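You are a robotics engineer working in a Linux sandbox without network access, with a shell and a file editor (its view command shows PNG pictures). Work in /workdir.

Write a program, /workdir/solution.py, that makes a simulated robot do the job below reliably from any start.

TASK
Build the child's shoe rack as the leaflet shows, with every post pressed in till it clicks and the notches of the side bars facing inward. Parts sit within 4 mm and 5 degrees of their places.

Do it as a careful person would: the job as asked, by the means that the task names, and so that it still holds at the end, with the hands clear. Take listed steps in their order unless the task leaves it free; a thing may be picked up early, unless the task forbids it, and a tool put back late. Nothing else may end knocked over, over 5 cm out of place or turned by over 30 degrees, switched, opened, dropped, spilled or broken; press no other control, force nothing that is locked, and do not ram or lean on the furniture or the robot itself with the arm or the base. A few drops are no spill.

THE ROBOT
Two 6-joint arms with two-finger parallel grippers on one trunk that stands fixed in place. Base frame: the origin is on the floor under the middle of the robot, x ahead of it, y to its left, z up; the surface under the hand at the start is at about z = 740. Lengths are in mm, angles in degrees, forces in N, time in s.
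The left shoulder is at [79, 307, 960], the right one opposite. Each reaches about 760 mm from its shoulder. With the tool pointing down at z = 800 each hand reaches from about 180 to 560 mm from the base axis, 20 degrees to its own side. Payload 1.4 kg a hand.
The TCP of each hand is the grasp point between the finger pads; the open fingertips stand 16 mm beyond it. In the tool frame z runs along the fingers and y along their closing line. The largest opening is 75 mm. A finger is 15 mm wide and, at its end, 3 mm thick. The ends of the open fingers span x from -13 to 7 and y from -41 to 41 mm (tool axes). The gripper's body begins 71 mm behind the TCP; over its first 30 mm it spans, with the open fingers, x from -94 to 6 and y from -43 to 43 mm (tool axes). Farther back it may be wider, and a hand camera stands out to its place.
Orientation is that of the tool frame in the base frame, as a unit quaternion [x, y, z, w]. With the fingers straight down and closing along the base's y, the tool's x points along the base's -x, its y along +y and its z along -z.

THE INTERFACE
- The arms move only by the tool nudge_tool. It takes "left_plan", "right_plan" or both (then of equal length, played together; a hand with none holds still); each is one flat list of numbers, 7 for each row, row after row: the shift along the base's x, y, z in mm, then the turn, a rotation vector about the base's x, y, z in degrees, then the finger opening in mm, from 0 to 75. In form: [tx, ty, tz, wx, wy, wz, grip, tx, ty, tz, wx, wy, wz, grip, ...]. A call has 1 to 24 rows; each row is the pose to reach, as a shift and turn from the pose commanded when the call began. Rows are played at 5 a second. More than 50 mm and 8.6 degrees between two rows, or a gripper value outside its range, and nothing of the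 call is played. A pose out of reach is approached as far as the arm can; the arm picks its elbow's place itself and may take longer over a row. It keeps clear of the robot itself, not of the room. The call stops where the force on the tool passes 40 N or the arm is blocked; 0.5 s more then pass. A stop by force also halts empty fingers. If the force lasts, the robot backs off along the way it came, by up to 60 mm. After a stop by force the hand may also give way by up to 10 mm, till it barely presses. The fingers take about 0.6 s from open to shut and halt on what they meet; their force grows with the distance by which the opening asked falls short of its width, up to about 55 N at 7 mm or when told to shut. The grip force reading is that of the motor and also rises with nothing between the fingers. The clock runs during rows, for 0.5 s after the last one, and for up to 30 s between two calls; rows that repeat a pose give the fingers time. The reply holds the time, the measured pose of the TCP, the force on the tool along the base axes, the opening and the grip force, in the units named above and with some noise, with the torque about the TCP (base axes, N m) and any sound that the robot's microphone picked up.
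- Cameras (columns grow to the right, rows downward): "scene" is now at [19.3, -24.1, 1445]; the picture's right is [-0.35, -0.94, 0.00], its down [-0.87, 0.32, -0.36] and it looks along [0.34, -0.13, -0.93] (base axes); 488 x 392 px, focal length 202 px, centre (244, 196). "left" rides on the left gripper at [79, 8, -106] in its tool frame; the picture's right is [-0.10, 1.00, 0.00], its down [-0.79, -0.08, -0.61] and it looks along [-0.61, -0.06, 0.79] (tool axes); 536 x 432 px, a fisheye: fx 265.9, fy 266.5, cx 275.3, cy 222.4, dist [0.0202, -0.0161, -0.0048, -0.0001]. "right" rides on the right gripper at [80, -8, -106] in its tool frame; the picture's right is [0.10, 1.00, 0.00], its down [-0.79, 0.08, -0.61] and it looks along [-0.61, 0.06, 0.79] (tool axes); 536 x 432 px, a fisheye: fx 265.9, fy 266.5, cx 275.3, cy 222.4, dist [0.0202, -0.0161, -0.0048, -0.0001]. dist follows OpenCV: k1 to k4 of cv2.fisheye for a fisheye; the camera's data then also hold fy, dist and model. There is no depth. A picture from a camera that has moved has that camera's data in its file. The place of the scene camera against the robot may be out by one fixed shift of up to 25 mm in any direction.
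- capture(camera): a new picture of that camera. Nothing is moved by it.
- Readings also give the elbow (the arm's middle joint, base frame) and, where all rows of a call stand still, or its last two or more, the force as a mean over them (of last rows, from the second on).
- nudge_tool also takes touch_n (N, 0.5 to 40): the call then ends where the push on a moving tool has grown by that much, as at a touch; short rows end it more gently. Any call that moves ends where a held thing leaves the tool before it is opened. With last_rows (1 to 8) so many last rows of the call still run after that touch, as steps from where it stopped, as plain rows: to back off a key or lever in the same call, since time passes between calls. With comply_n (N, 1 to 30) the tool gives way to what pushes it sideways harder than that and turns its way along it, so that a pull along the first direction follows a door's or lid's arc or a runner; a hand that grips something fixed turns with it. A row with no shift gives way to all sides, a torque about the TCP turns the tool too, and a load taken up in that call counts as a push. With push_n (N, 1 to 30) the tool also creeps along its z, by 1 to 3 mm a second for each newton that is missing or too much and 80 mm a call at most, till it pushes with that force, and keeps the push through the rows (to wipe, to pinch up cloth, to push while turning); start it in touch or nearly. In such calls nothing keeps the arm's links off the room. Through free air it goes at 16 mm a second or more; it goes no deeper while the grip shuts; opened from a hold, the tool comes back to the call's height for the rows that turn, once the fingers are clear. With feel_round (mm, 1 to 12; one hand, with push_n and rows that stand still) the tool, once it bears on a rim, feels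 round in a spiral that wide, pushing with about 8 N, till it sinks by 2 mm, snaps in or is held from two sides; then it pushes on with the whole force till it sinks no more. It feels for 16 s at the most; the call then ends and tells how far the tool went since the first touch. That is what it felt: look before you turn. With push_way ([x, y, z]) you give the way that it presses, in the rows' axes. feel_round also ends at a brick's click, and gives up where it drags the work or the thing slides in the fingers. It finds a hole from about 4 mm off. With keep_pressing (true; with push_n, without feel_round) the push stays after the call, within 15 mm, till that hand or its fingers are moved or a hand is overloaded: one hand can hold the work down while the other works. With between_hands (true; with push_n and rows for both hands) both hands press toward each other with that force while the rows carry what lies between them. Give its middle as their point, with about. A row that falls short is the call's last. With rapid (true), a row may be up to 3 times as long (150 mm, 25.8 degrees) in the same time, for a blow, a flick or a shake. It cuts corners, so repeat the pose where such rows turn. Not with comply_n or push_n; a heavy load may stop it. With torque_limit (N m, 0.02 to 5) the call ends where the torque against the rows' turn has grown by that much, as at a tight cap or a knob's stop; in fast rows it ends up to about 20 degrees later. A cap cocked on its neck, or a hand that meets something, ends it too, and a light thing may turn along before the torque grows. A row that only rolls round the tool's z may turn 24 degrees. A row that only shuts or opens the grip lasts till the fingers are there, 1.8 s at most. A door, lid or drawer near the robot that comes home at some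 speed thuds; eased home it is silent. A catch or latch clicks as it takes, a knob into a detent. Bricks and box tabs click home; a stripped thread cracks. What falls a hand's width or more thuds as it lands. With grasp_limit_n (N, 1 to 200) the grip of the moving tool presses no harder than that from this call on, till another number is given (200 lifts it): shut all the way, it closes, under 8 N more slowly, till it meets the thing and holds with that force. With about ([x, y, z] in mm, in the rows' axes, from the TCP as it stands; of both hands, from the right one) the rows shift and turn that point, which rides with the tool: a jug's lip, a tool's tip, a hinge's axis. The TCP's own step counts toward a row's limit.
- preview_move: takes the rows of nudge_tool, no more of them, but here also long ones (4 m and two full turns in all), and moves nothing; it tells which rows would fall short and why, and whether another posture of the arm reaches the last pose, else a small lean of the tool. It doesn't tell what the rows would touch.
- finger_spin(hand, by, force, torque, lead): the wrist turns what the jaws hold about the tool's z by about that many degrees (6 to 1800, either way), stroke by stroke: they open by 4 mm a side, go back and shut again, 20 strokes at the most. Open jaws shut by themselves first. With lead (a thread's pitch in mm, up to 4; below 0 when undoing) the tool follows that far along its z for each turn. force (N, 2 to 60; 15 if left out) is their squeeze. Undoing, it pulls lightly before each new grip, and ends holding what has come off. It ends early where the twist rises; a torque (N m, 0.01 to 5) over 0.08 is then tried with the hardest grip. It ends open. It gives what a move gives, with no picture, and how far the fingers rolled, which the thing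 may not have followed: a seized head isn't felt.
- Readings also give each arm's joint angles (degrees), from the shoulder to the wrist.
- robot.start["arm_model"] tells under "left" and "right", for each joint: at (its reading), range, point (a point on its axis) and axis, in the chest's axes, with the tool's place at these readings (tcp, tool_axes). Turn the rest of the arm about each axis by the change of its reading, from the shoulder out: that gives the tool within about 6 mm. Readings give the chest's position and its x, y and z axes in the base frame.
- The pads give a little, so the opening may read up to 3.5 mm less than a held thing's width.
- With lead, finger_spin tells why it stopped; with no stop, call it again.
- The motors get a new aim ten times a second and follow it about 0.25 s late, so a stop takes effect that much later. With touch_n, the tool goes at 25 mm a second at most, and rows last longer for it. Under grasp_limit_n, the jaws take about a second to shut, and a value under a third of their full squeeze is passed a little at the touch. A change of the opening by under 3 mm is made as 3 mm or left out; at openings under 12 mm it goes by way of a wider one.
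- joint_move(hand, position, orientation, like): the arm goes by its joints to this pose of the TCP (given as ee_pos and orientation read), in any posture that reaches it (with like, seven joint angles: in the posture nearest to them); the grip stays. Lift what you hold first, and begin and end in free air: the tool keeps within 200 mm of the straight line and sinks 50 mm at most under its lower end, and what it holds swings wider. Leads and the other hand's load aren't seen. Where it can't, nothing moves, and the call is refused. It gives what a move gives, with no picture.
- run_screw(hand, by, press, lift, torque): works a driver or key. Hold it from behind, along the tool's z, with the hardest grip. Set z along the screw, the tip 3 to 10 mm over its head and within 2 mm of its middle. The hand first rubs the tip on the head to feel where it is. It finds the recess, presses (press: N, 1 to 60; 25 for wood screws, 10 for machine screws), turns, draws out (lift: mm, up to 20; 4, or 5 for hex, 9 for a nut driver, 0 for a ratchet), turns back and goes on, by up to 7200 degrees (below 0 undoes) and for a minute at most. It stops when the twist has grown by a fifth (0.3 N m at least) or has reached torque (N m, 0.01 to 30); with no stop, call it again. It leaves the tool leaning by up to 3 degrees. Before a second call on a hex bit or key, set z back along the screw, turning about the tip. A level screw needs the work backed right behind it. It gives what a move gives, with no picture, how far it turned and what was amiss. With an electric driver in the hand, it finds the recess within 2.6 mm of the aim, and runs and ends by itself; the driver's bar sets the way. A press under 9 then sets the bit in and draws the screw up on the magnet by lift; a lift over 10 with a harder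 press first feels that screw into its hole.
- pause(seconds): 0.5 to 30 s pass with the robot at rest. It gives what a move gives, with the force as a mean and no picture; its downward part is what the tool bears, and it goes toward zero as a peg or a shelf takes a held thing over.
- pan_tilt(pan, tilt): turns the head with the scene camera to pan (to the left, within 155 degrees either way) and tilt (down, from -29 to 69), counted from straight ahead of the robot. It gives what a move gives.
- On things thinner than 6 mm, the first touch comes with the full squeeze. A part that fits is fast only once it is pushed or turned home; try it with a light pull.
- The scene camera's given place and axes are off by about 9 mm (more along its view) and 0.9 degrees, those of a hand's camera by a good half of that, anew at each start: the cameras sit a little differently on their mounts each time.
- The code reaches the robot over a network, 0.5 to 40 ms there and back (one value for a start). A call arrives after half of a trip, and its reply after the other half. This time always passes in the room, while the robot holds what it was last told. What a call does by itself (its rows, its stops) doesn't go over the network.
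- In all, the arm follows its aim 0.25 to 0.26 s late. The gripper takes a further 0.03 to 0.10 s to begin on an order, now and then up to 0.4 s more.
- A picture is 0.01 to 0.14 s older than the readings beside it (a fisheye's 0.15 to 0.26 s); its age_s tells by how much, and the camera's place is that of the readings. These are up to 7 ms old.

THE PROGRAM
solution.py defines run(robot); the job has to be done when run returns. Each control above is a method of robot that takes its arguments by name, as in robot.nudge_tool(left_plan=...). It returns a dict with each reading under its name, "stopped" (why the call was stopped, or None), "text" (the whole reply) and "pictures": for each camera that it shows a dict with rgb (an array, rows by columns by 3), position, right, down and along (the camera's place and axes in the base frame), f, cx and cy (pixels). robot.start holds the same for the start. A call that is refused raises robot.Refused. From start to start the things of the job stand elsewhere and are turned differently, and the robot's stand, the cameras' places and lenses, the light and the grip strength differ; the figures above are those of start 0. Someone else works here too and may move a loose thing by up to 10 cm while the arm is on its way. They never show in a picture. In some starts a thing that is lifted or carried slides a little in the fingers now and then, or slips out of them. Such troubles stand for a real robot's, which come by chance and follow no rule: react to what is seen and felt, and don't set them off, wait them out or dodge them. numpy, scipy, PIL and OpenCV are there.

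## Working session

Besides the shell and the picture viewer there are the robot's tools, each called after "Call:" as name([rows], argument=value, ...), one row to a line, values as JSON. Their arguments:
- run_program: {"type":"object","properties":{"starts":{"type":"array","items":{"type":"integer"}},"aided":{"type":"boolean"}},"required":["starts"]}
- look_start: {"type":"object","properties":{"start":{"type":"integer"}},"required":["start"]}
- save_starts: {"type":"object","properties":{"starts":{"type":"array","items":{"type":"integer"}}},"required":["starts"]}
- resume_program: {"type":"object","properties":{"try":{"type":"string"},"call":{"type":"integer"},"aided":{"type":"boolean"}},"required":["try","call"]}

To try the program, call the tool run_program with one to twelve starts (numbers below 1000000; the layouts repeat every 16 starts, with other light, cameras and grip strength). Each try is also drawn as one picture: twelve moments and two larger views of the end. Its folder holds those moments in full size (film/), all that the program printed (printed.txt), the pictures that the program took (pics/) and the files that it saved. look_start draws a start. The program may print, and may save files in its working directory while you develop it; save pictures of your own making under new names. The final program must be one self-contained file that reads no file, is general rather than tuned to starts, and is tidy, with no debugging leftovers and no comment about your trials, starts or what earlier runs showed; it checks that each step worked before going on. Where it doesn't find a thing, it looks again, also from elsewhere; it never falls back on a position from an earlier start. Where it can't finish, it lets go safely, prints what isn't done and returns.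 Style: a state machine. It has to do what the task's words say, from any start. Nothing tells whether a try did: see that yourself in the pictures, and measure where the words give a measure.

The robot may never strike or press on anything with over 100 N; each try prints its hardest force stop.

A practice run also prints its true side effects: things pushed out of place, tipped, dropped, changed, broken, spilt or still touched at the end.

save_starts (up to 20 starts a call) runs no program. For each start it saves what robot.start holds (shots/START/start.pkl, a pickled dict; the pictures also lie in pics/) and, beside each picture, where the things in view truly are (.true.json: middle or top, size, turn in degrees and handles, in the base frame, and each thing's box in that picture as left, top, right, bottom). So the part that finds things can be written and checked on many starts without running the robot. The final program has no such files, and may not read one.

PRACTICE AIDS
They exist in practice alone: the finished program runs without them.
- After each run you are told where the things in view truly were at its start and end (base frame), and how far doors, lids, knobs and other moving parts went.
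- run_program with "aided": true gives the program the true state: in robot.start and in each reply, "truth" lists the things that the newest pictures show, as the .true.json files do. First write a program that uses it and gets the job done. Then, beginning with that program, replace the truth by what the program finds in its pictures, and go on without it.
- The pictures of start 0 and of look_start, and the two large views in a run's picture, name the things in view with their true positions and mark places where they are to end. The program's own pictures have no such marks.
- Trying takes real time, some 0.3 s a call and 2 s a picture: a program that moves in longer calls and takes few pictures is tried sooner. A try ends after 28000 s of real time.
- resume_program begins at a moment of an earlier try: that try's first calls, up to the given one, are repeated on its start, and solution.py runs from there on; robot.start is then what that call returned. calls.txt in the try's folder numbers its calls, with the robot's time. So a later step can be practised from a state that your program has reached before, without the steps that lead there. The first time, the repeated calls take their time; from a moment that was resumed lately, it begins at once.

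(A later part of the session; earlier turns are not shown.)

```bash
cd /workdir; wc -l src/*.py; ls runs; ls dev; cat mk.sh; cat build.py
```

```text
   229 src/a_geometry.py
   259 src/b_shapes.py
   206 src/c_belief.py
   468 src/d_sight.py
   143 src/e_room.py
   201 src/f_arm.py
   261 src/g_plan.py
   563 src/h_job.py
  2330 total
002_start7
003_start4
004_start4
005_start4
006_start4
007_start4
008_start4
009_start4
010_start4
011_start4
012_start0
012_start14
012_start3
012_start9
013_start0
014_start4
015_start4
016_start4
017_start4
Ts.pkl
__pycache__
base0.py
base1.py
cal4_left.pkl
cal4_right.pkl
common.py
conf.py
e1.py
e2.py
e3.py
e4.py
e5.py
e6.py
ed.py
exp2.py
exp3.py
f0.txt
f1.txt
fake.py
fing.pkl
fk.sh
fs.sh
kin.py
layouts.pkl
layouts.py
lib.py
plot.py
shp0.py
snap.py
t1.py
t10.py
t11.py
t12.py
t13.py
t14.py
t15.py
t16.py
t17.py
t2.py
t20.py
t21.py
t22.py
t23.py
t24.py
t25.py
t26.py
t3.py
t30.py
t31.py
t32.py
t33.py
t34.py
t35.py
t36.py
t37.py
t38.py
t39.py
t4.py
t40.py
t41.py
t42.py
t43.py
t44.py
t45.py
t46.py
t47.py
t48.py
t5.py
t6.py
t7.py
t8.py
t9.py
trace.py
trk0.py
vis0.py
x.py
#!/bin/bash
# usage: mk.sh [snapshot to resume from]
cd /workdir
echo "RESUME = '$1'; STATES = 'survey choose search pick carry hand_over set_down fit secure press inspect recover finish'.split()" > dev/conf.py
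python build.py solution.py dev/snap.py dev/conf.py dev/trace.py $2
"""Joins src/*.py into one file.  usage: build.py OUT [extra files appended]"""
import glob,sys
parts=[open(f).read().strip('\n') for f in sorted(glob.glob('/workdir/src/[a-z]_*.py'))+sys.argv[2:]]
open(sys.argv[1],'w').write('\n\n\n'.join(parts)+'\n')
```

```bash
cd /workdir; cat src/a_geometry.py src/b_shapes.py src/c_belief.py
```

```text
"""Builds the child's shoe rack with two soft arms and their hand cameras.

Lengths are in mm, forces in N and angles in radians unless a name or a call says degrees.
Poses are 4 x 4 matrices in the base frame; small changes of pose are twists (shift, turn).
"""
import collections
import contextlib
import functools
import itertools
import re

import cv2
import numpy as np
from scipy.ndimage import gaussian_filter1d, maximum_filter
from scipy.sparse.csgraph import dijkstra
from scipy.spatial.transform import Rotation

HANDS = ("left", "right")
OTHER = {"left": "right", "right": "left"}
TABLE = 740.0
DEG = np.pi / 180
UP = np.array([0.0, 0.0, 1.0])


class Trouble(Exception):
    """A step did not work; the state machine decides what to try next."""


class NoWay(Trouble):
    """An arm can't get to a pose; nothing has been touched."""


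# ---------------------------------------------------------------- geometry

def norm(v):
    return np.linalg.norm(v, axis=-1)


def unit(v):
    v = np.asarray(v, float)
    return v / (norm(v)[..., None] + 1e-12)


def hat(w):
    return np.array([[0, -w[2], w[1]], [w[2], 0, -w[0]], [-w[1], w[0], 0.0]])


def expm(w):
    angle = np.sqrt(w[0] ** 2 + w[1] ** 2 + w[2] ** 2)
    if angle < 1e-12:
        return np.eye(3)
    K = hat(np.asarray(w) / angle)
    return np.eye(3) + np.sin(angle) * K + (1 - np.cos(angle)) * K @ K


def logm(R):
    return Rotation.from_matrix(R).as_rotvec()


def pose(R, p):
    T = np.eye(4)
    T[:3, :3], T[:3, 3] = R, p
    return T


def at(x, y=0.0, z=0.0):
    return pose(np.eye(3), [x, y, z])


def turn(axis, degrees):
    return pose(expm(degrees * DEG * np.eye(3)["xyz".index(axis)]), 0)


def twist(d):
    return pose(expm(d[3:]), d[:3])


def inv(T):
    R = T[:3, :3].T
    return pose(R, -R @ T[:3, 3])


def apply(T, P):
    return np.asarray(P, float) @ np.swapaxes(T[..., :3, :3], -1, -2) + (T[:3, 3] if T.ndim == 2 else T[..., None, :3, 3])


def shifted(T, d):
    T = T.copy()
    T[..., :3, 3] += d
    return T


def adjoint(T):
    """Takes a twist from the axes of T to those of the base."""
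    A = np.zeros((6, 6))
    A[:3, :3] = A[3:, 3:] = T[:3, :3]
    A[:3, 3:] = hat(T[:3, 3]) @ T[:3, :3]
    return A


def between(A, B):
    """Shift and turn, in base axes, that lead from pose A to pose B."""
    return np.r_[B[:3, 3] - A[:3, 3], logm(B[:3, :3] @ A[:3, :3].T)]


def spread(shift, degrees):
    """Covariance of a twist from its standard deviations along and about the three axes."""
    return np.diag(np.r_[np.broadcast_to(shift, 3), np.broadcast_to(degrees, 3) * DEG] ** 2)


def carried(covariance, frame, T):
    """The covariance of a twist in the axes of the frame, as that of pose T in its own axes."""
    A = adjoint(inv(T) @ frame)
    return A @ covariance @ A.T


def local(A, B):
    """The twist, in the axes of A, that leads to B."""
    return between(np.eye(4), inv(A) @ B)


def aligned(a, b):
    """The smallest turn that takes direction a to direction b."""
    axis = np.cross(a, b)
    return pose(expm(unit(axis) * np.arctan2(norm(axis), a @ b)), 0)


def tool(p, azimuth=0.0, tilt=0.0):
    """A hand at p that points down, tilted toward the azimuth (both in degrees)."""
    return at(*p) @ turn("z", azimuth) @ turn("y", 180 - tilt)


def heading(v):
    return np.arctan2(v[1], v[0]) / DEG


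# ---------------------------------------------------------------- kinematics

JOINTS = [0, 1, 3, 4, 5, 6]


def turned(axis, angle, v):
    """Vectors v turned about a unit axis, for arrays of angles."""
    c, s = np.cos(angle)[..., None], np.sin(angle)[..., None]
    return v * c + np.cross(axis, v) * s + axis * (np.sum(axis * v, -1)[..., None] * (1 - c))


def angle_about(axis, a, b):
    """The angle about the axis that takes a to b."""
    along = np.sum(a * axis, -1) * np.sum(b * axis, -1)
    return np.arctan2(np.sum(axis * np.cross(a, b), -1), np.sum(a * b, -1) - along)


class Kinematics:
    """One arm: a swivel, three parallel pitch joints and two crossing wrist joints."""

    def __init__(self, start, hand):
        model, chest = start["arm_model"][hand], np.array(start["chest position"])
        self.home = np.array(model["at"])[JOINTS] * DEG
        self.limits = np.array(model["range"])[JOINTS] * DEG
        self.points = np.array(model["point"])[JOINTS] + chest
        self.axes = unit(np.array(model["axis"])[JOINTS])
        axes = Rotation.from_matrix(np.array(model["tool_axes"]).T).as_matrix()
        self.tcp = pose(axes, model["tcp"] + chest)
        p, a = self.points, self.axes
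        self.wrist = p[5] + a[5] * ((p[4] - p[5]) @ a[5])

    def frames(self, q):
        """How each link has moved from its home pose: (..., 6, 4, 4)."""
        q = np.asarray(q) - self.home
        out = np.zeros(q.shape + (4, 4))
        T = np.eye(4)
        for i in range(6):
            K = hat(self.axes[i])
            R = np.eye(3) + np.sin(q[..., i, None, None]) * K + (1 - np.cos(q[..., i, None, None])) * (K @ K)
            E = np.zeros(R.shape[:-2] + (4, 4))
            E[..., :3, :3], E[..., :3, 3], E[..., 3, 3] = R, self.points[i] - R @ self.points[i], 1
            T = out[..., i, :, :] = T @ E
        return out

    def forward(self, q):
        return self.frames(q)[..., 5, :, :] @ self.tcp

    def joint_lines(self, q):
        F = self.frames(q)
        R = F[..., :3, :3]
        return (R @ self.points[..., None])[..., 0] + F[..., :3, 3], (R @ self.axes[..., None])[..., 0]

    def jacobian(self, q, point):
        """Motion of a point that rides with the tool, and the tool's turn, for each joint."""
        p, a = self.joint_lines(q)
        return np.swapaxes(np.concatenate([np.cross(a, np.asarray(point)[..., None, :] - p), a], -1), -1, -2)

    def weight_torque(self, q):
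        """About what each joint bears of the arm's weight, in N m."""
        p, a = self.joint_lines(q)
        hand = p[5] + 0.35 * (self.forward(q)[:3, 3] - p[5])
        masses = [(1, (p[1] + p[2]) / 2, 1.2), (2, (p[2] + p[3]) / 2, 1.0), (3, p[4], 0.45), (4, p[5], 0.4),
                  (5, hand, 0.7)]
        return sum(np.sum(a * np.cross(c - p, -0.00981 * m * UP), 1) * (np.arange(6) <= link) for link, c, m in masses)

    def inverse(self, T):
        """Joint angles for an array of tool poses; NaN where the arm is too short."""
        p, a = self.points, self.axes
        M = T @ inv(self.tcp)
        R = M[..., :3, :3]
        wrist = R @ self.wrist + M[..., :3, 3] - p[0]
        q1 = angle_about(a[0], self.wrist - p[0], wrist)
        wrist, roll = turned(a[0], -q1, wrist) + p[0], turned(a[0], -q1, R @ a[5])
        yaw = unit(np.cross(a[1], roll)) * np.sign(np.cross(a[1], a[5]) @ a[4])
        pitch = angle_about(a[1], a[4], yaw)
        q5 = angle_about(yaw, turned(a[1], pitch, a[5]), roll)
        q6 = angle_about(roll, yaw, turned(a[0], -q1, R @ a[4]))
        flat = np.eye(3) - np.outer(a[1], a[1])
        goal = (wrist - turned(a[1], pitch, self.wrist - p[3]) - p[1]) @ flat
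        upper, fore = (p[2] - p[1]) @ flat, (p[3] - p[2]) @ flat
        cos = (np.sum(goal ** 2, -1) - upper @ upper - fore @ fore) / (2 * norm(upper) * norm(fore))
        bend = angle_about(a[1], upper, fore)
        q3 = np.sign(bend) * np.arccos(np.where(np.abs(cos) < 1, cos, np.nan)) - bend
        q2 = angle_about(a[1], upper + turned(a[1], q3, fore), goal)
        q = self.home + np.stack([q1, q2, q3, pitch - q2 - q3, q5, q6], -1)
        middle = self.limits.mean(1)
        return (q - middle + np.pi) % (2 * np.pi) - np.pi + middle

    def margin(self, q):
        """Distance to the nearest end of a joint's range, in degrees; a straight elbow counts as one."""
        limits = self.limits.copy()
        limits[2, 0] = 22 * DEG
        return np.nan_to_num(np.minimum(q - limits[:, 0], limits[:, 1] - q).min(-1) / DEG, nan=-90.0)
# ---------------------------------------------------------------- shapes

RING = np.array([[np.cos(a), np.sin(a), 0] for a in np.arange(24) * np.pi / 12])


def spaced(a, b, step):
    """Points spread evenly between a and b, the ends left out."""
    a, b = np.asarray(a, float), np.asarray(b, float)
    n = max(1, int(norm(b - a) / step))
    return a + (np.arange(n)[:, None] + 0.5) / n * (b - a)


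def cast_balls(balls, eye, rays):
    """How far each ray goes till it meets each ball (x, y, z, r)."""
    offset = balls[:, :3] - eye
    along = rays @ offset.T
    square = along ** 2 - np.sum(offset ** 2, 1) + balls[:, 3] ** 2
    depth = np.sqrt(np.maximum(square, 0))
    return np.where((square > 0) & (along + depth > 0), along - depth, np.inf)


class Shape:
    """Boxes (x0, x1, y0, y1, z0, z1), tubes (x, y, z0, z1, r), domes (x, y, z, r, height), dark holes (x, y, z, r)."""

    def __init__(self, boxes=(), tubes=(), domes=(), holes=(), step=5.0):
        self.boxes = np.array(boxes, float).reshape(-1, 3, 2)
        self.tubes = np.array(tubes, float).reshape(-1, 5)
        self.domes = np.array(domes, float).reshape(-1, 5)
        self.holes = np.array(holes, float).reshape(-1, 4)
        self.step = step
        lines = []
        for box, axis, i, j in itertools.product(self.boxes, range(3), range(2), range(2)):
            ends = box.T.copy()
            ends[:, axis - 1], ends[:, axis - 2] = box[axis - 1, i], box[axis - 2, j]
            lines.append((spaced(*ends, step), np.eye(3)[axis]))
        for x, y, z0, z1, r in self.tubes:
            lines += [(RING * r + [x, y, z], np.cross(UP, RING)) for z in (z0, z1)]
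        self.lines = lines
        self.points = np.vstack([p for p, _ in lines] + [[[x, y, z + h]] for x, y, z, _, h in self.domes])
        self.low, self.high = self.points.min(0), self.points.max(0)
        self.ball = np.r_[self.low + self.high, norm(self.high - self.low)] / 2
        self.corners = np.array(list(itertools.product(*zip(self.low, self.high))))

    def outline(self, eye, focal):
        """Points of the silhouette seen from the eye, with the direction that leads out of it."""
        lines = list(self.lines)
        for x, y, z0, z1, r in self.tubes:
            toward = np.r_[eye[:2] - [x, y], 0]
            spread = np.arccos(min(r / (norm(toward) + 1e-9), 1))
            for side in (-spread, spread):
                foot = r * unit(turned(UP, side, toward)) + [x, y, 0]
                lines.append((spaced(foot + z0 * UP, foot + z1 * UP, 3), UP))
        for x, y, z, r, height in self.domes:
            size = np.array([r, r, height])
            toward = (eye - [x, y, z]) / size
            ring = apply(aligned(UP, unit(toward)), RING)
            rim = toward / (toward @ toward) + np.sqrt(max(1 - 1 / (toward @ toward), 0)) * ring
            lines.append((rim * size + [x, y, z], np.cross(toward, ring) * size))
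        points = np.vstack([p for p, _ in lines])
        rays = points - eye
        out = unit(np.cross(np.vstack([np.broadcast_to(d, p.shape) for p, d in lines]), rays))
        a, b = (self.cast(eye, unit(rays + k * out)) for k in (-0.05, 0.05))
        edge = (np.isinf(a) ^ np.isinf(b)) & (np.abs(np.minimum(a, b) - norm(rays)) < 5)
        points, rays, out = points[edge], rays[edge], np.where(np.isinf(a)[:, None], -out, out)[edge]
        pixel = out * norm(rays)[:, None] / focal
        clear = np.isinf(self.cast(eye, unit(rays + 2.5 * pixel))) & np.isfinite(self.cast(eye, unit(rays - 2 * pixel)))
        return points[clear], out[clear]

    def cast(self, eye, rays):
        """How far each ray goes till it meets the shape; inf if it never does."""
        rays = np.where(np.abs(rays) < 1e-9, 1e-9, rays)
        ends = (self.boxes - eye[:, None]) / rays[:, None, :, None]
        enter, leave = np.minimum(ends[..., 0], ends[..., 1]).max(2), np.maximum(ends[..., 0], ends[..., 1]).min(2)
        hits = [np.where((enter < leave) & (enter > 0), enter, np.inf)]
        offset = eye[:2] - self.tubes[:, :2]
        a, b = np.sum(rays[:, :2] ** 2, 1)[:, None], rays[:, :2] @ offset.T
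        root = np.sqrt(np.maximum(b * b - a * (np.sum(offset ** 2, 1) - self.tubes[:, 4] ** 2), 0))
        z0, z1 = ((self.tubes[:, i] - eye[2]) / rays[:, 2:] for i in (2, 3))
        enter, leave = np.maximum((-b - root) / a, np.minimum(z0, z1)), np.minimum((root - b) / a, np.maximum(z0, z1))
        hits.append(np.where((enter < leave) & (enter > 0), enter, np.inf))
        for x, y, z, r, height in self.domes:
            squash = np.array([1, 1, r / height])
            ball = np.array([[x, y, z * squash[2], r]])
            hits.append(cast_balls(ball, eye * squash, unit(rays * squash)) / norm(rays * squash)[:, None])
        return np.hstack(hits).min(1)

    def shows_hole(self, eye, rays):
        found = np.zeros(len(rays), bool)
        for x, y, z, r in self.holes:
            found |= norm(eye[:2] + rays[:, :2] * (z - eye[2]) / (rays[:, 2:] + 1e-9) - [x, y]) < r
        return found

    def distance(self, points):
        beyond = np.abs(points[:, None] - self.boxes.mean(2)) - (self.boxes[..., 1] - self.boxes[..., 0]) / 2
        tubes = self.tubes.copy()
        tubes[:, 3] = self.high[2]
        around = np.stack([norm(points[:, None, :2] - tubes[:, :2]) - tubes[:, 4],
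                           np.maximum(tubes[:, 2] - points[:, 2:], points[:, 2:] - tubes[:, 3])], -1)
        return np.hstack([norm(np.maximum(d, 0)) + np.minimum(d.max(2), 0) for d in (beyond, around)]).min(1)


class Rod(Shape):
    """A glossy rod along z, of which a band of the given half width stands out in a picture; its end faces don't."""

    def __init__(self, radius, length, band):
        super().__init__(tubes=[(0, 0, -length / 2, length / 2, radius)])
        self.radius, self.half, self.band = radius, length / 2, band

    def outline(self, eye, focal):
        toward = unit(eye * [1, 1, 0])
        side = np.cross(UP, toward)
        axis = spaced((3 - self.half) * UP, (self.half - 3) * UP, self.half / 24)
        points, out = [axis + self.band * side, axis - self.band * side], [0 * axis + side, 0 * axis - side]
        for end in (-UP, UP):
            across = np.linspace(-0.6, 0.6, 6)[:, None] * self.band / self.radius
            facing = across * side + np.sqrt(1 - across ** 2) * toward
            points.append(self.radius * facing + self.half * end)
            square = unit(np.cross(np.cross(UP, facing), points[-1] - eye))
            out.append(square * np.sign(square @ end)[:, None])
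        return np.vstack(points), np.vstack(out)


# ---------------------------------------------------------------- the parts, as the leaflet's kit has them

SOCKET_X, SOCKET_Y, NOTCH_PITCH = 155.8, 72.5, 40.5
SOCKETS = [(x, y) for x in (-SOCKET_X, SOCKET_X) for y in (-SOCKET_Y, SOCKET_Y)]
POST_MIDDLE, STOREY, BAR_FOOT, RAIL_MIDDLE = 67.0, 122.0, 108.0, 134.0
GROOVES = np.arange(-100, 101, 40)
BEVEL = 1.3


class Kind:
    """A kind of thing: its shape and colour, its long axis, and the ways in which it can lie on the table.

    Its footprint is made of rectangles (x, y, half length, half breadth); its solid is a plainer shape to keep clear of.
< truncated lines 365-383 >
... boxes = [(-9.2, 9.2, -61, 61, 8.4, 19), (-9.2, -6, -61, 61, 19, 33.7)]
    boxes += [(-6, 9.2, y0, y1, 19, 33.7) for y0, y1 in zip(cuts[::2], cuts[1::2])]
    ends = (-SOCKET_Y, SOCKET_Y)
    if capped:
        return Shape(boxes, [(0, y, 0, 31.5, 12.5) for y in ends], [(0, y, 30, 12.9, 8.4) for y in ends], step=3)
    return Shape(boxes, [(0, y, 0, 40, 12.5) for y in ends], holes=[(0, y, 40, 11) for y in ends], step=3)


def shelf_shape():
    boxes = [(x - 9, x + 9, -62.5, 62.5, 4.5, 19.5) for x in (-SOCKET_X, SOCKET_X)]
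    boxes += [(-150, 150, y - 11.5, y + 11.5, 11.5, 17.5) for y in np.arange(-1.5, 2) * 32.1]
    return Shape(boxes, [(x, y, 7, 26, 12.5) for x, y in SOCKETS], holes=[(x, y, 26, 11) for x, y in SOCKETS], step=7)


def holder_shape():
    boxes = [(x - 10, x + 10, -120, 120, 0, 12) for x in (-110, 110)] + [(-100, 100, -10, 10, 0, 4)]
    boxes += [(x - 10, x + 10, y - 2.5, y + 2.5, 12, 20) for x in (-110, 110) for y in np.r_[GROOVES - 9, GROOVES + 9]]
    return Shape(boxes, step=7)


def bar_rests(height):
    lying = [at(0, 0, 12.5) @ turn("z", -90) @ turn("y", roll) @ at(0, 0, -height / 2) for roll in (90, -90)]
    return [turn("z", -90)] + lying


SHELF = Kind("shelf", shelf_shape(), "teal", "x", [np.eye(4)])
BLOCK = Kind("post block", Shape([(-46.3, 46.3, -100, 100, 0, 30)], step=6), "wood", "y", [turn("z", -90)])
HOLDER = Kind("rail holder", holder_shape(), "wood", "x", [np.eye(4)],
              footprint=[(-110, 0, 10, 120), (110, 0, 10, 120), (0, 0, 100, 10)],
              solid=Shape([(-120, -100, -120, 120, 0, 20), (100, 120, -120, 120, 0, 20), (-100, 100, -10, 10, 0, 4)]))
POST = Kind("post", Rod(8, 118, 7.3), "black", "z", [at(0, 0, 8) @ turn("y", 90)], 16, 0.25)
RAIL = Kind("rail", Rod(6, 320, 5.6), "silver", "z", [at(0, 0, 6) @ turn("y", 90)], 12, 0.6)
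MIDDLE_BAR = Kind("middle bar", bar_shape(False), "teal", "y", bar_rests(40), 18.4, 0.4)
TOP_BAR = Kind("top bar", bar_shape(True), "orange", "y", bar_rests(38), 18.4, 0.4)
BARS = (MIDDLE_BAR, TOP_BAR)
KIT = [SHELF, BLOCK, HOLDER] + [POST] * 8 + [MIDDLE_BAR] * 2 + [TOP_BAR] * 2 + [RAIL] * 6
SEATED = spread(0.3, 0.3)
STORES = {BLOCK: (POST, [at(x, y, POST_MIDDLE) for x in (-25, 25) for y in (-75, -25, 25, 75)], spread([0.4, 0.4, 0.3], 0.6)),
          HOLDER: (RAIL, [at(0, y, 18) @ turn("y", 90) for y in GROOVES], spread([0.2, 0.5, 0.5], 0.1))}


# ---------------------------------------------------------------- the robot's own shape

MOUNTS = {"left": pose(expm(np.radians([-28.44, -31.35, 91.78])), [78.85, 7.82, -105.57]),
          "right": pose(expm(np.radians([-30.6, -27.74, 81.11])), [79.26, -7.82, -106.42])}
FINGER = np.array([  # z, thickness, bevel of the inner face, x of the back edge
    [-71, 10, 3, -50], [-45, 22, 2.9, -50], [-42, 20.24, 2.78, -47.77], [-32, 16.14, 2.15, -40.6],
    [-20, 11.09, 1.43, -32.88], [-9, 6.84, 0.8, -26.06], [-2, 5.71, 0.31, -21.54], [6, 4.24, 0.05, -15.89],
    [13, 3.13, 0.11, -9.23], [16, 2.79, 0, -6.4]])
FINGER_FRONT = 5.7
WIDE = 75.0


def finger_at(z):
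    return [np.interp(z, FINGER[:, 0], FINGER[:, i]) for i in (1, 2, 3)]


def finger_edges():
    """The three edges of each wide open finger that its camera sees."""
    z = np.r_[15.5, 15, 14, np.arange(13, -42, -1.5)]
    thickness, bevel, back = finger_at(z)
    front = FINGER_FRONT + 0 * z
    return np.array([np.c_[x, side * (WIDE / 2 + y), z] for side in (-1, 1)
                     for x, y in ((front, thickness), (front, bevel), (back, 0 * z))])


@functools.lru_cache(maxsize=None)
def hand_balls(opening):
    """Balls (x, y, z, r) in tool axes that fill the hand, and the room that each is to be given."""
    balls = []
    for side, z in itertools.product((-1, 1), (14.4, 7, -2, -11, -21, -33, -46, -61)):
        thickness, _, back = finger_at(z)
        r = thickness / 2 + 0.2
        balls += [(x, side * (opening + thickness) / 2, z, r, max(0, -z / 12))
                  for x in np.linspace(back + r, FINGER_FRONT - r, 3)]
    balls += [(x, y, -86, 17, 8) for x in (-79, -56, -32, -9) for y in (-28, 0, 28)]
    balls += [(-44, 0, z, 36, 12) for z in (-125, -160, -195)]
    balls += [(15, 0, -112, 12, 8), (40, 0, -120, 12, 8), (65, 0, -126, 12, 8), (86, 0, -115, 21, 8)]
    return np.array(balls)[:, :4], np.array(balls)[:, 4]


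def moved_balls(T, balls):
    centres = apply(T, balls[:, :3])
    return np.concatenate([centres, np.broadcast_to(balls[:, 3:], centres.shape[:-1] + (1,))], -1)


def ball_gaps(a, b):
    """The least gap between two sets of balls."""
    squares = np.sum(a[..., None, :3] ** 2, -1) + np.sum(b[..., None, :, :3] ** 2, -1)
    squares = squares - 2 * a[..., :3] @ np.swapaxes(b[..., :3], -1, -2)
    return (np.sqrt(np.maximum(squares, 0)) - a[..., 3:] - b[..., None, :, 3]).min((-2, -1))


LINK_BALLS, UPPER_ARM = 13, 7


def arm_balls(kin, q, opening):
    """The balls of the hand and then, from the wrist to the foot, those of the links; with their room."""
    points, _ = kin.joint_lines(q)
    shoulder, elbow, wrist, yaw = (points[..., i, :] for i in (1, 2, 3, 4))
    centres = [yaw] + [wrist + k * (elbow - wrist) for k in (0, 0.2, 0.4, 0.6, 0.8)]
    centres += [elbow + k * (shoulder - elbow) for k in (0, 0.2, 0.4, 0.6, 0.8, 1)] + [shoulder - 40 * UP]
    radii = np.array([42, 42, 40, 45, 50, 55, 55, 45, 42, 42, 42, 50, 50.0])
    links = np.concatenate([np.stack(centres, -2), np.broadcast_to(radii[:, None], q.shape[:-1] + (LINK_BALLS, 1))], -1)
    balls, room = hand_balls(round(opening))
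    return np.concatenate([moved_balls(kin.forward(q), balls), links], -2), np.r_[room, [15] * LINK_BALLS]
# ---------------------------------------------------------------- what is believed about the arms and the things

class Thing:
    """One thing of the kit. Its pose is None while it is not found, and counts from the tool while it is held."""

    def __init__(self, kind, slot):
        self.kind, self.slot = kind, slot
        self.pose = self.hand = self.base = None
        self.built = False
        self.side = 0.0
        self.seen = self.misses = 0


class Belief:
    """A Kalman filter over the errors of both arms' joints, the cameras' mounts and the poses of the things.

    A joint truly stands at its reading plus an offset, its play, its sag under the arm's weight and a slow drift.
    """

    PLAY = np.array([0.22, 0.16, 0.1, 0.08, 0.12, 0.1]) * DEG
    SAG = np.array([0, 0.1, 0.1, 0.5, 0.5, 0]) * DEG
    USUAL_TORQUE = np.array([0, 7, 5.5, 0.5, 0, 0])
    DRIFT = np.array([0.12, 0.12, 0.15, 0.15, 0.15, 0.15]) * DEG

    def __init__(self, start):
        self.kin = {hand: Kinematics(start, hand) for hand in HANDS}
        self.joints = {"left": slice(0, 24), "right": slice(24, 48)}
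        self.lenses = {"left": slice(48, 54), "right": slice(54, 60), "scene": slice(60, 66)}
        self.things = [Thing(kind, slice(66 + 6 * i, 72 + 6 * i)) for i, kind in enumerate(KIT)]
        self.shelf = self.things[0]
        self.size = self.things[-1].slot.stop
        self.P = np.zeros((self.size, self.size))
        self.errors = {hand: np.r_[np.zeros(6), self.PLAY, self.SAG, np.zeros(6)] for hand in HANDS}
        self.mounts = dict(MOUNTS, scene=np.eye(4))
        self.q, self.lean, self.opening = {}, {}, {}
        for hand in HANDS:
            deviations = np.r_[np.full(6, 1.8 * DEG), np.full(6, 0.06 * DEG), 0.7 * self.SAG, self.DRIFT]
            self.P[self.joints[hand], self.joints[hand]] = np.diag(deviations ** 2)
            self.P[self.lenses[hand], self.lenses[hand]] = spread([2.5, 2.5, 7], 0.35)

    def of(self, *kinds):
        return [t for t in self.things if t.kind in kinds]

    def known(self):
        return [t for t in self.things if t.pose is not None]

    def held(self, hand):
        return next((t for t in self.things if t.hand == hand), None)

    def group(self, thing):
        """The thing and all that stands in it."""
        return [thing] + [t for t in self.known() if t.base is thing]

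    # The arms.

    def moved(self, hand, q, lean, opening):
        """Takes new joint readings, and the side (-1 to 1) toward which each joint was last driven."""
        if hand in self.q:
            keep = np.exp(-norm(q - self.q[hand]) / (60 * DEG))
            drift = np.arange(self.size)[self.joints[hand]][18:]
            self.errors[hand][18:] *= keep
            self.P[drift] *= keep
            self.P[:, drift] *= keep
            self.P[drift, drift] += (1 - keep ** 2) * self.DRIFT ** 2 + (0.04 * DEG * (lean - self.lean[hand])) ** 2
        self.q[hand], self.lean[hand], self.opening[hand] = q, lean, opening

    def jolt(self, hand):
        """The arm is bent by a touch, or springs back from one."""
        drift = np.arange(self.size)[self.joints[hand]][18:]
        self.P[drift, drift] += self.DRIFT ** 2

    def head_at(self, T):
        slot = self.lenses["scene"]
        self.mounts["scene"], self.P[slot], self.P[:, slot] = T, 0, 0
        self.P[slot, slot] = spread(16, 0.7)

    def error_terms(self, hand, q, lean):
        sag = self.kin[hand].weight_torque(q) - self.USUAL_TORQUE
        return np.hstack([np.eye(6), np.diag(-lean), np.diag(sag), np.eye(6)])

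    def joint_error(self, hand, q, lean):
        return self.error_terms(hand, q, lean) @ self.errors[hand]

    def angles(self, hand):
        return self.q[hand] + self.joint_error(hand, self.q[hand], self.lean[hand])

    def tool(self, hand):
        return self.kin[hand].forward(self.angles(hand))

    def arm(self, hand):
        return arm_balls(self.kin[hand], self.angles(hand), self.opening[hand])[0]

    # Poses, and how they move (as twists in the base frame) with the filter's state.

    def camera(self, name):
        return self.tool(name) @ self.mounts[name] if name in HANDS else self.mounts[name]

    def where(self, thing):
        return self.tool(thing.hand) @ thing.pose if thing.hand else thing.pose

    def hand_moves(self, hand):
        moves = np.zeros((6, self.size))
        if hand in HANDS:
            terms = self.error_terms(hand, self.q[hand], self.lean[hand])
            moves[:, self.joints[hand]] = self.kin[hand].jacobian(self.angles(hand), np.zeros(3)) @ terms
        return moves

    def camera_moves(self, name):
        moves = self.hand_moves(name)
        moves[:, self.lenses[name]] = adjoint(self.camera(name))
        return moves

    def thing_moves(self, thing):
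        moves = self.hand_moves(thing.hand)
        moves[:, thing.slot] = adjoint(self.where(thing))
        return moves

    def doubt(self, thing, moves):
        """Covariance of the thing's pose, in its own axes, against something that moves as given."""
        A = adjoint(inv(self.where(thing))) @ (self.thing_moves(thing) - moves)
        return A @ self.P @ A.T

    # Measurements.

    def observe(self, residual, information, slope):
        """Weighs in a cost r' H r / 2 + slope' r; residual() gives the twist r and its derivative by the state."""
        total = np.zeros(self.size)
        for _ in range(3):
            r, A = residual()
            PA = self.P @ A.T
            gain = PA @ np.linalg.inv(np.eye(6) + information @ A @ PA)
            step = -gain @ (information @ (r - A @ total) + slope) - total
            total += step
            for hand in HANDS:
                self.errors[hand] += step[self.joints[hand]]
            for name, slot in self.lenses.items():
                self.mounts[name] = self.mounts[name] @ twist(step[slot])
            for thing in self.known():
                thing.pose = thing.pose @ twist(step[thing.slot])
            if np.abs(A @ step)[:3].max() < 1.5 and np.abs(A @ step)[3:].max() < 0.5 * DEG:
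                break
        self.P -= gain @ information @ PA.T
        self.P = (self.P + self.P.T) / 2

    def observe_thing(self, name, thing, fit):
        def residual():
            T = self.where(thing)
            moves = self.thing_moves(thing) - self.camera_moves(name)
            return local(self.camera(name) @ fit.pose, T), adjoint(inv(T)) @ moves
        self.observe(residual, fit.information, fit.slope)

    def observe_mount(self, hand, mount, information, slope):
        self.observe(lambda: (local(mount, self.mounts[hand]), np.eye(self.size)[self.lenses[hand]]), information, slope)

    # Things that are moved.

    def derive(self, thing, A, noise):
        """From now on the thing's error is A times the state, plus noise."""
        rows = A @ self.P
        self.P[thing.slot], self.P[:, thing.slot] = rows, rows.T
        self.P[thing.slot, thing.slot] = rows @ A.T + noise

    def put(self, thing, T, noise, base=None):
        """Sets a thing, with all that stands in it, down at T: by itself or fixed to a base."""
        riders = [(rider, inv(thing.pose) @ rider.pose) for rider in self.group(thing)[1:]]
        thing.pose, thing.hand, thing.base, thing.misses = T, None, base, 0
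        moves = self.thing_moves(base) if base else np.zeros((6, self.size))
        self.derive(thing, adjoint(inv(T)) @ moves, noise)
        for rider, seat in riders:
            self.put(rider, T @ seat, SEATED, thing)

    def loosen(self, thing, frame, covariance):
        """The thing, with all that stands in it, may have moved by a twist in the axes of the frame."""
        A = np.zeros((self.size, 6))
        for member in self.group(thing):
            A[member.slot] = adjoint(inv(self.where(member)) @ frame)
        self.P += A @ covariance @ A.T

    def hand_to(self, thing, hand):
        """The thing stays where it is, and rides with the hand (or, for None, with nothing) from now on."""
        T = self.where(thing)
        self.derive(thing, adjoint(inv(T)) @ (self.thing_moves(thing) - self.hand_moves(hand)), 0)
        thing.pose, thing.hand, thing.base = inv(self.tool(hand)) @ T if hand else T, hand, None

    def clamp(self, thing):
        """The jaws have centred the held thing and laid it against their faces."""
        R, y = thing.pose[:3, :3], np.array([0, 1.0, 0])
        if thing.kind.round:
            T = aligned(R[:, 2], unit(R[:, 2] * [1, 0, 1])) @ thing.pose
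        else:
            face = R[:, 0] if abs(R[1, 0]) > abs(R[1, 2]) else R[:, 2]
            T = aligned(face, np.sign(face[1]) * y) @ thing.pose
        thing.pose = shifted(T, -y * apply(T, thing.kind.shape.ball[:3])[1])
        A = adjoint(thing.pose)
        free = np.linalg.solve(A, np.diag([1, 0, 1, 0, 1, 0]) @ A)
        noise = carried(spread([1, 0.25, 1], [0.3, 1.5, 0.3]), np.eye(4), thing.pose)
        self.derive(thing, free @ np.eye(self.size)[thing.slot], noise)

    def turn_round(self, thing):
        """A bar's notches are on its other side."""
        thing.pose = thing.pose @ turn("z", 180)
        self.derive(thing, adjoint(turn("z", 180)) @ np.eye(self.size)[thing.slot], 0)

    def lose(self, thing):
        thing.pose = thing.hand = thing.base = None
        thing.built, thing.side, thing.misses = False, 0.0, 0
```

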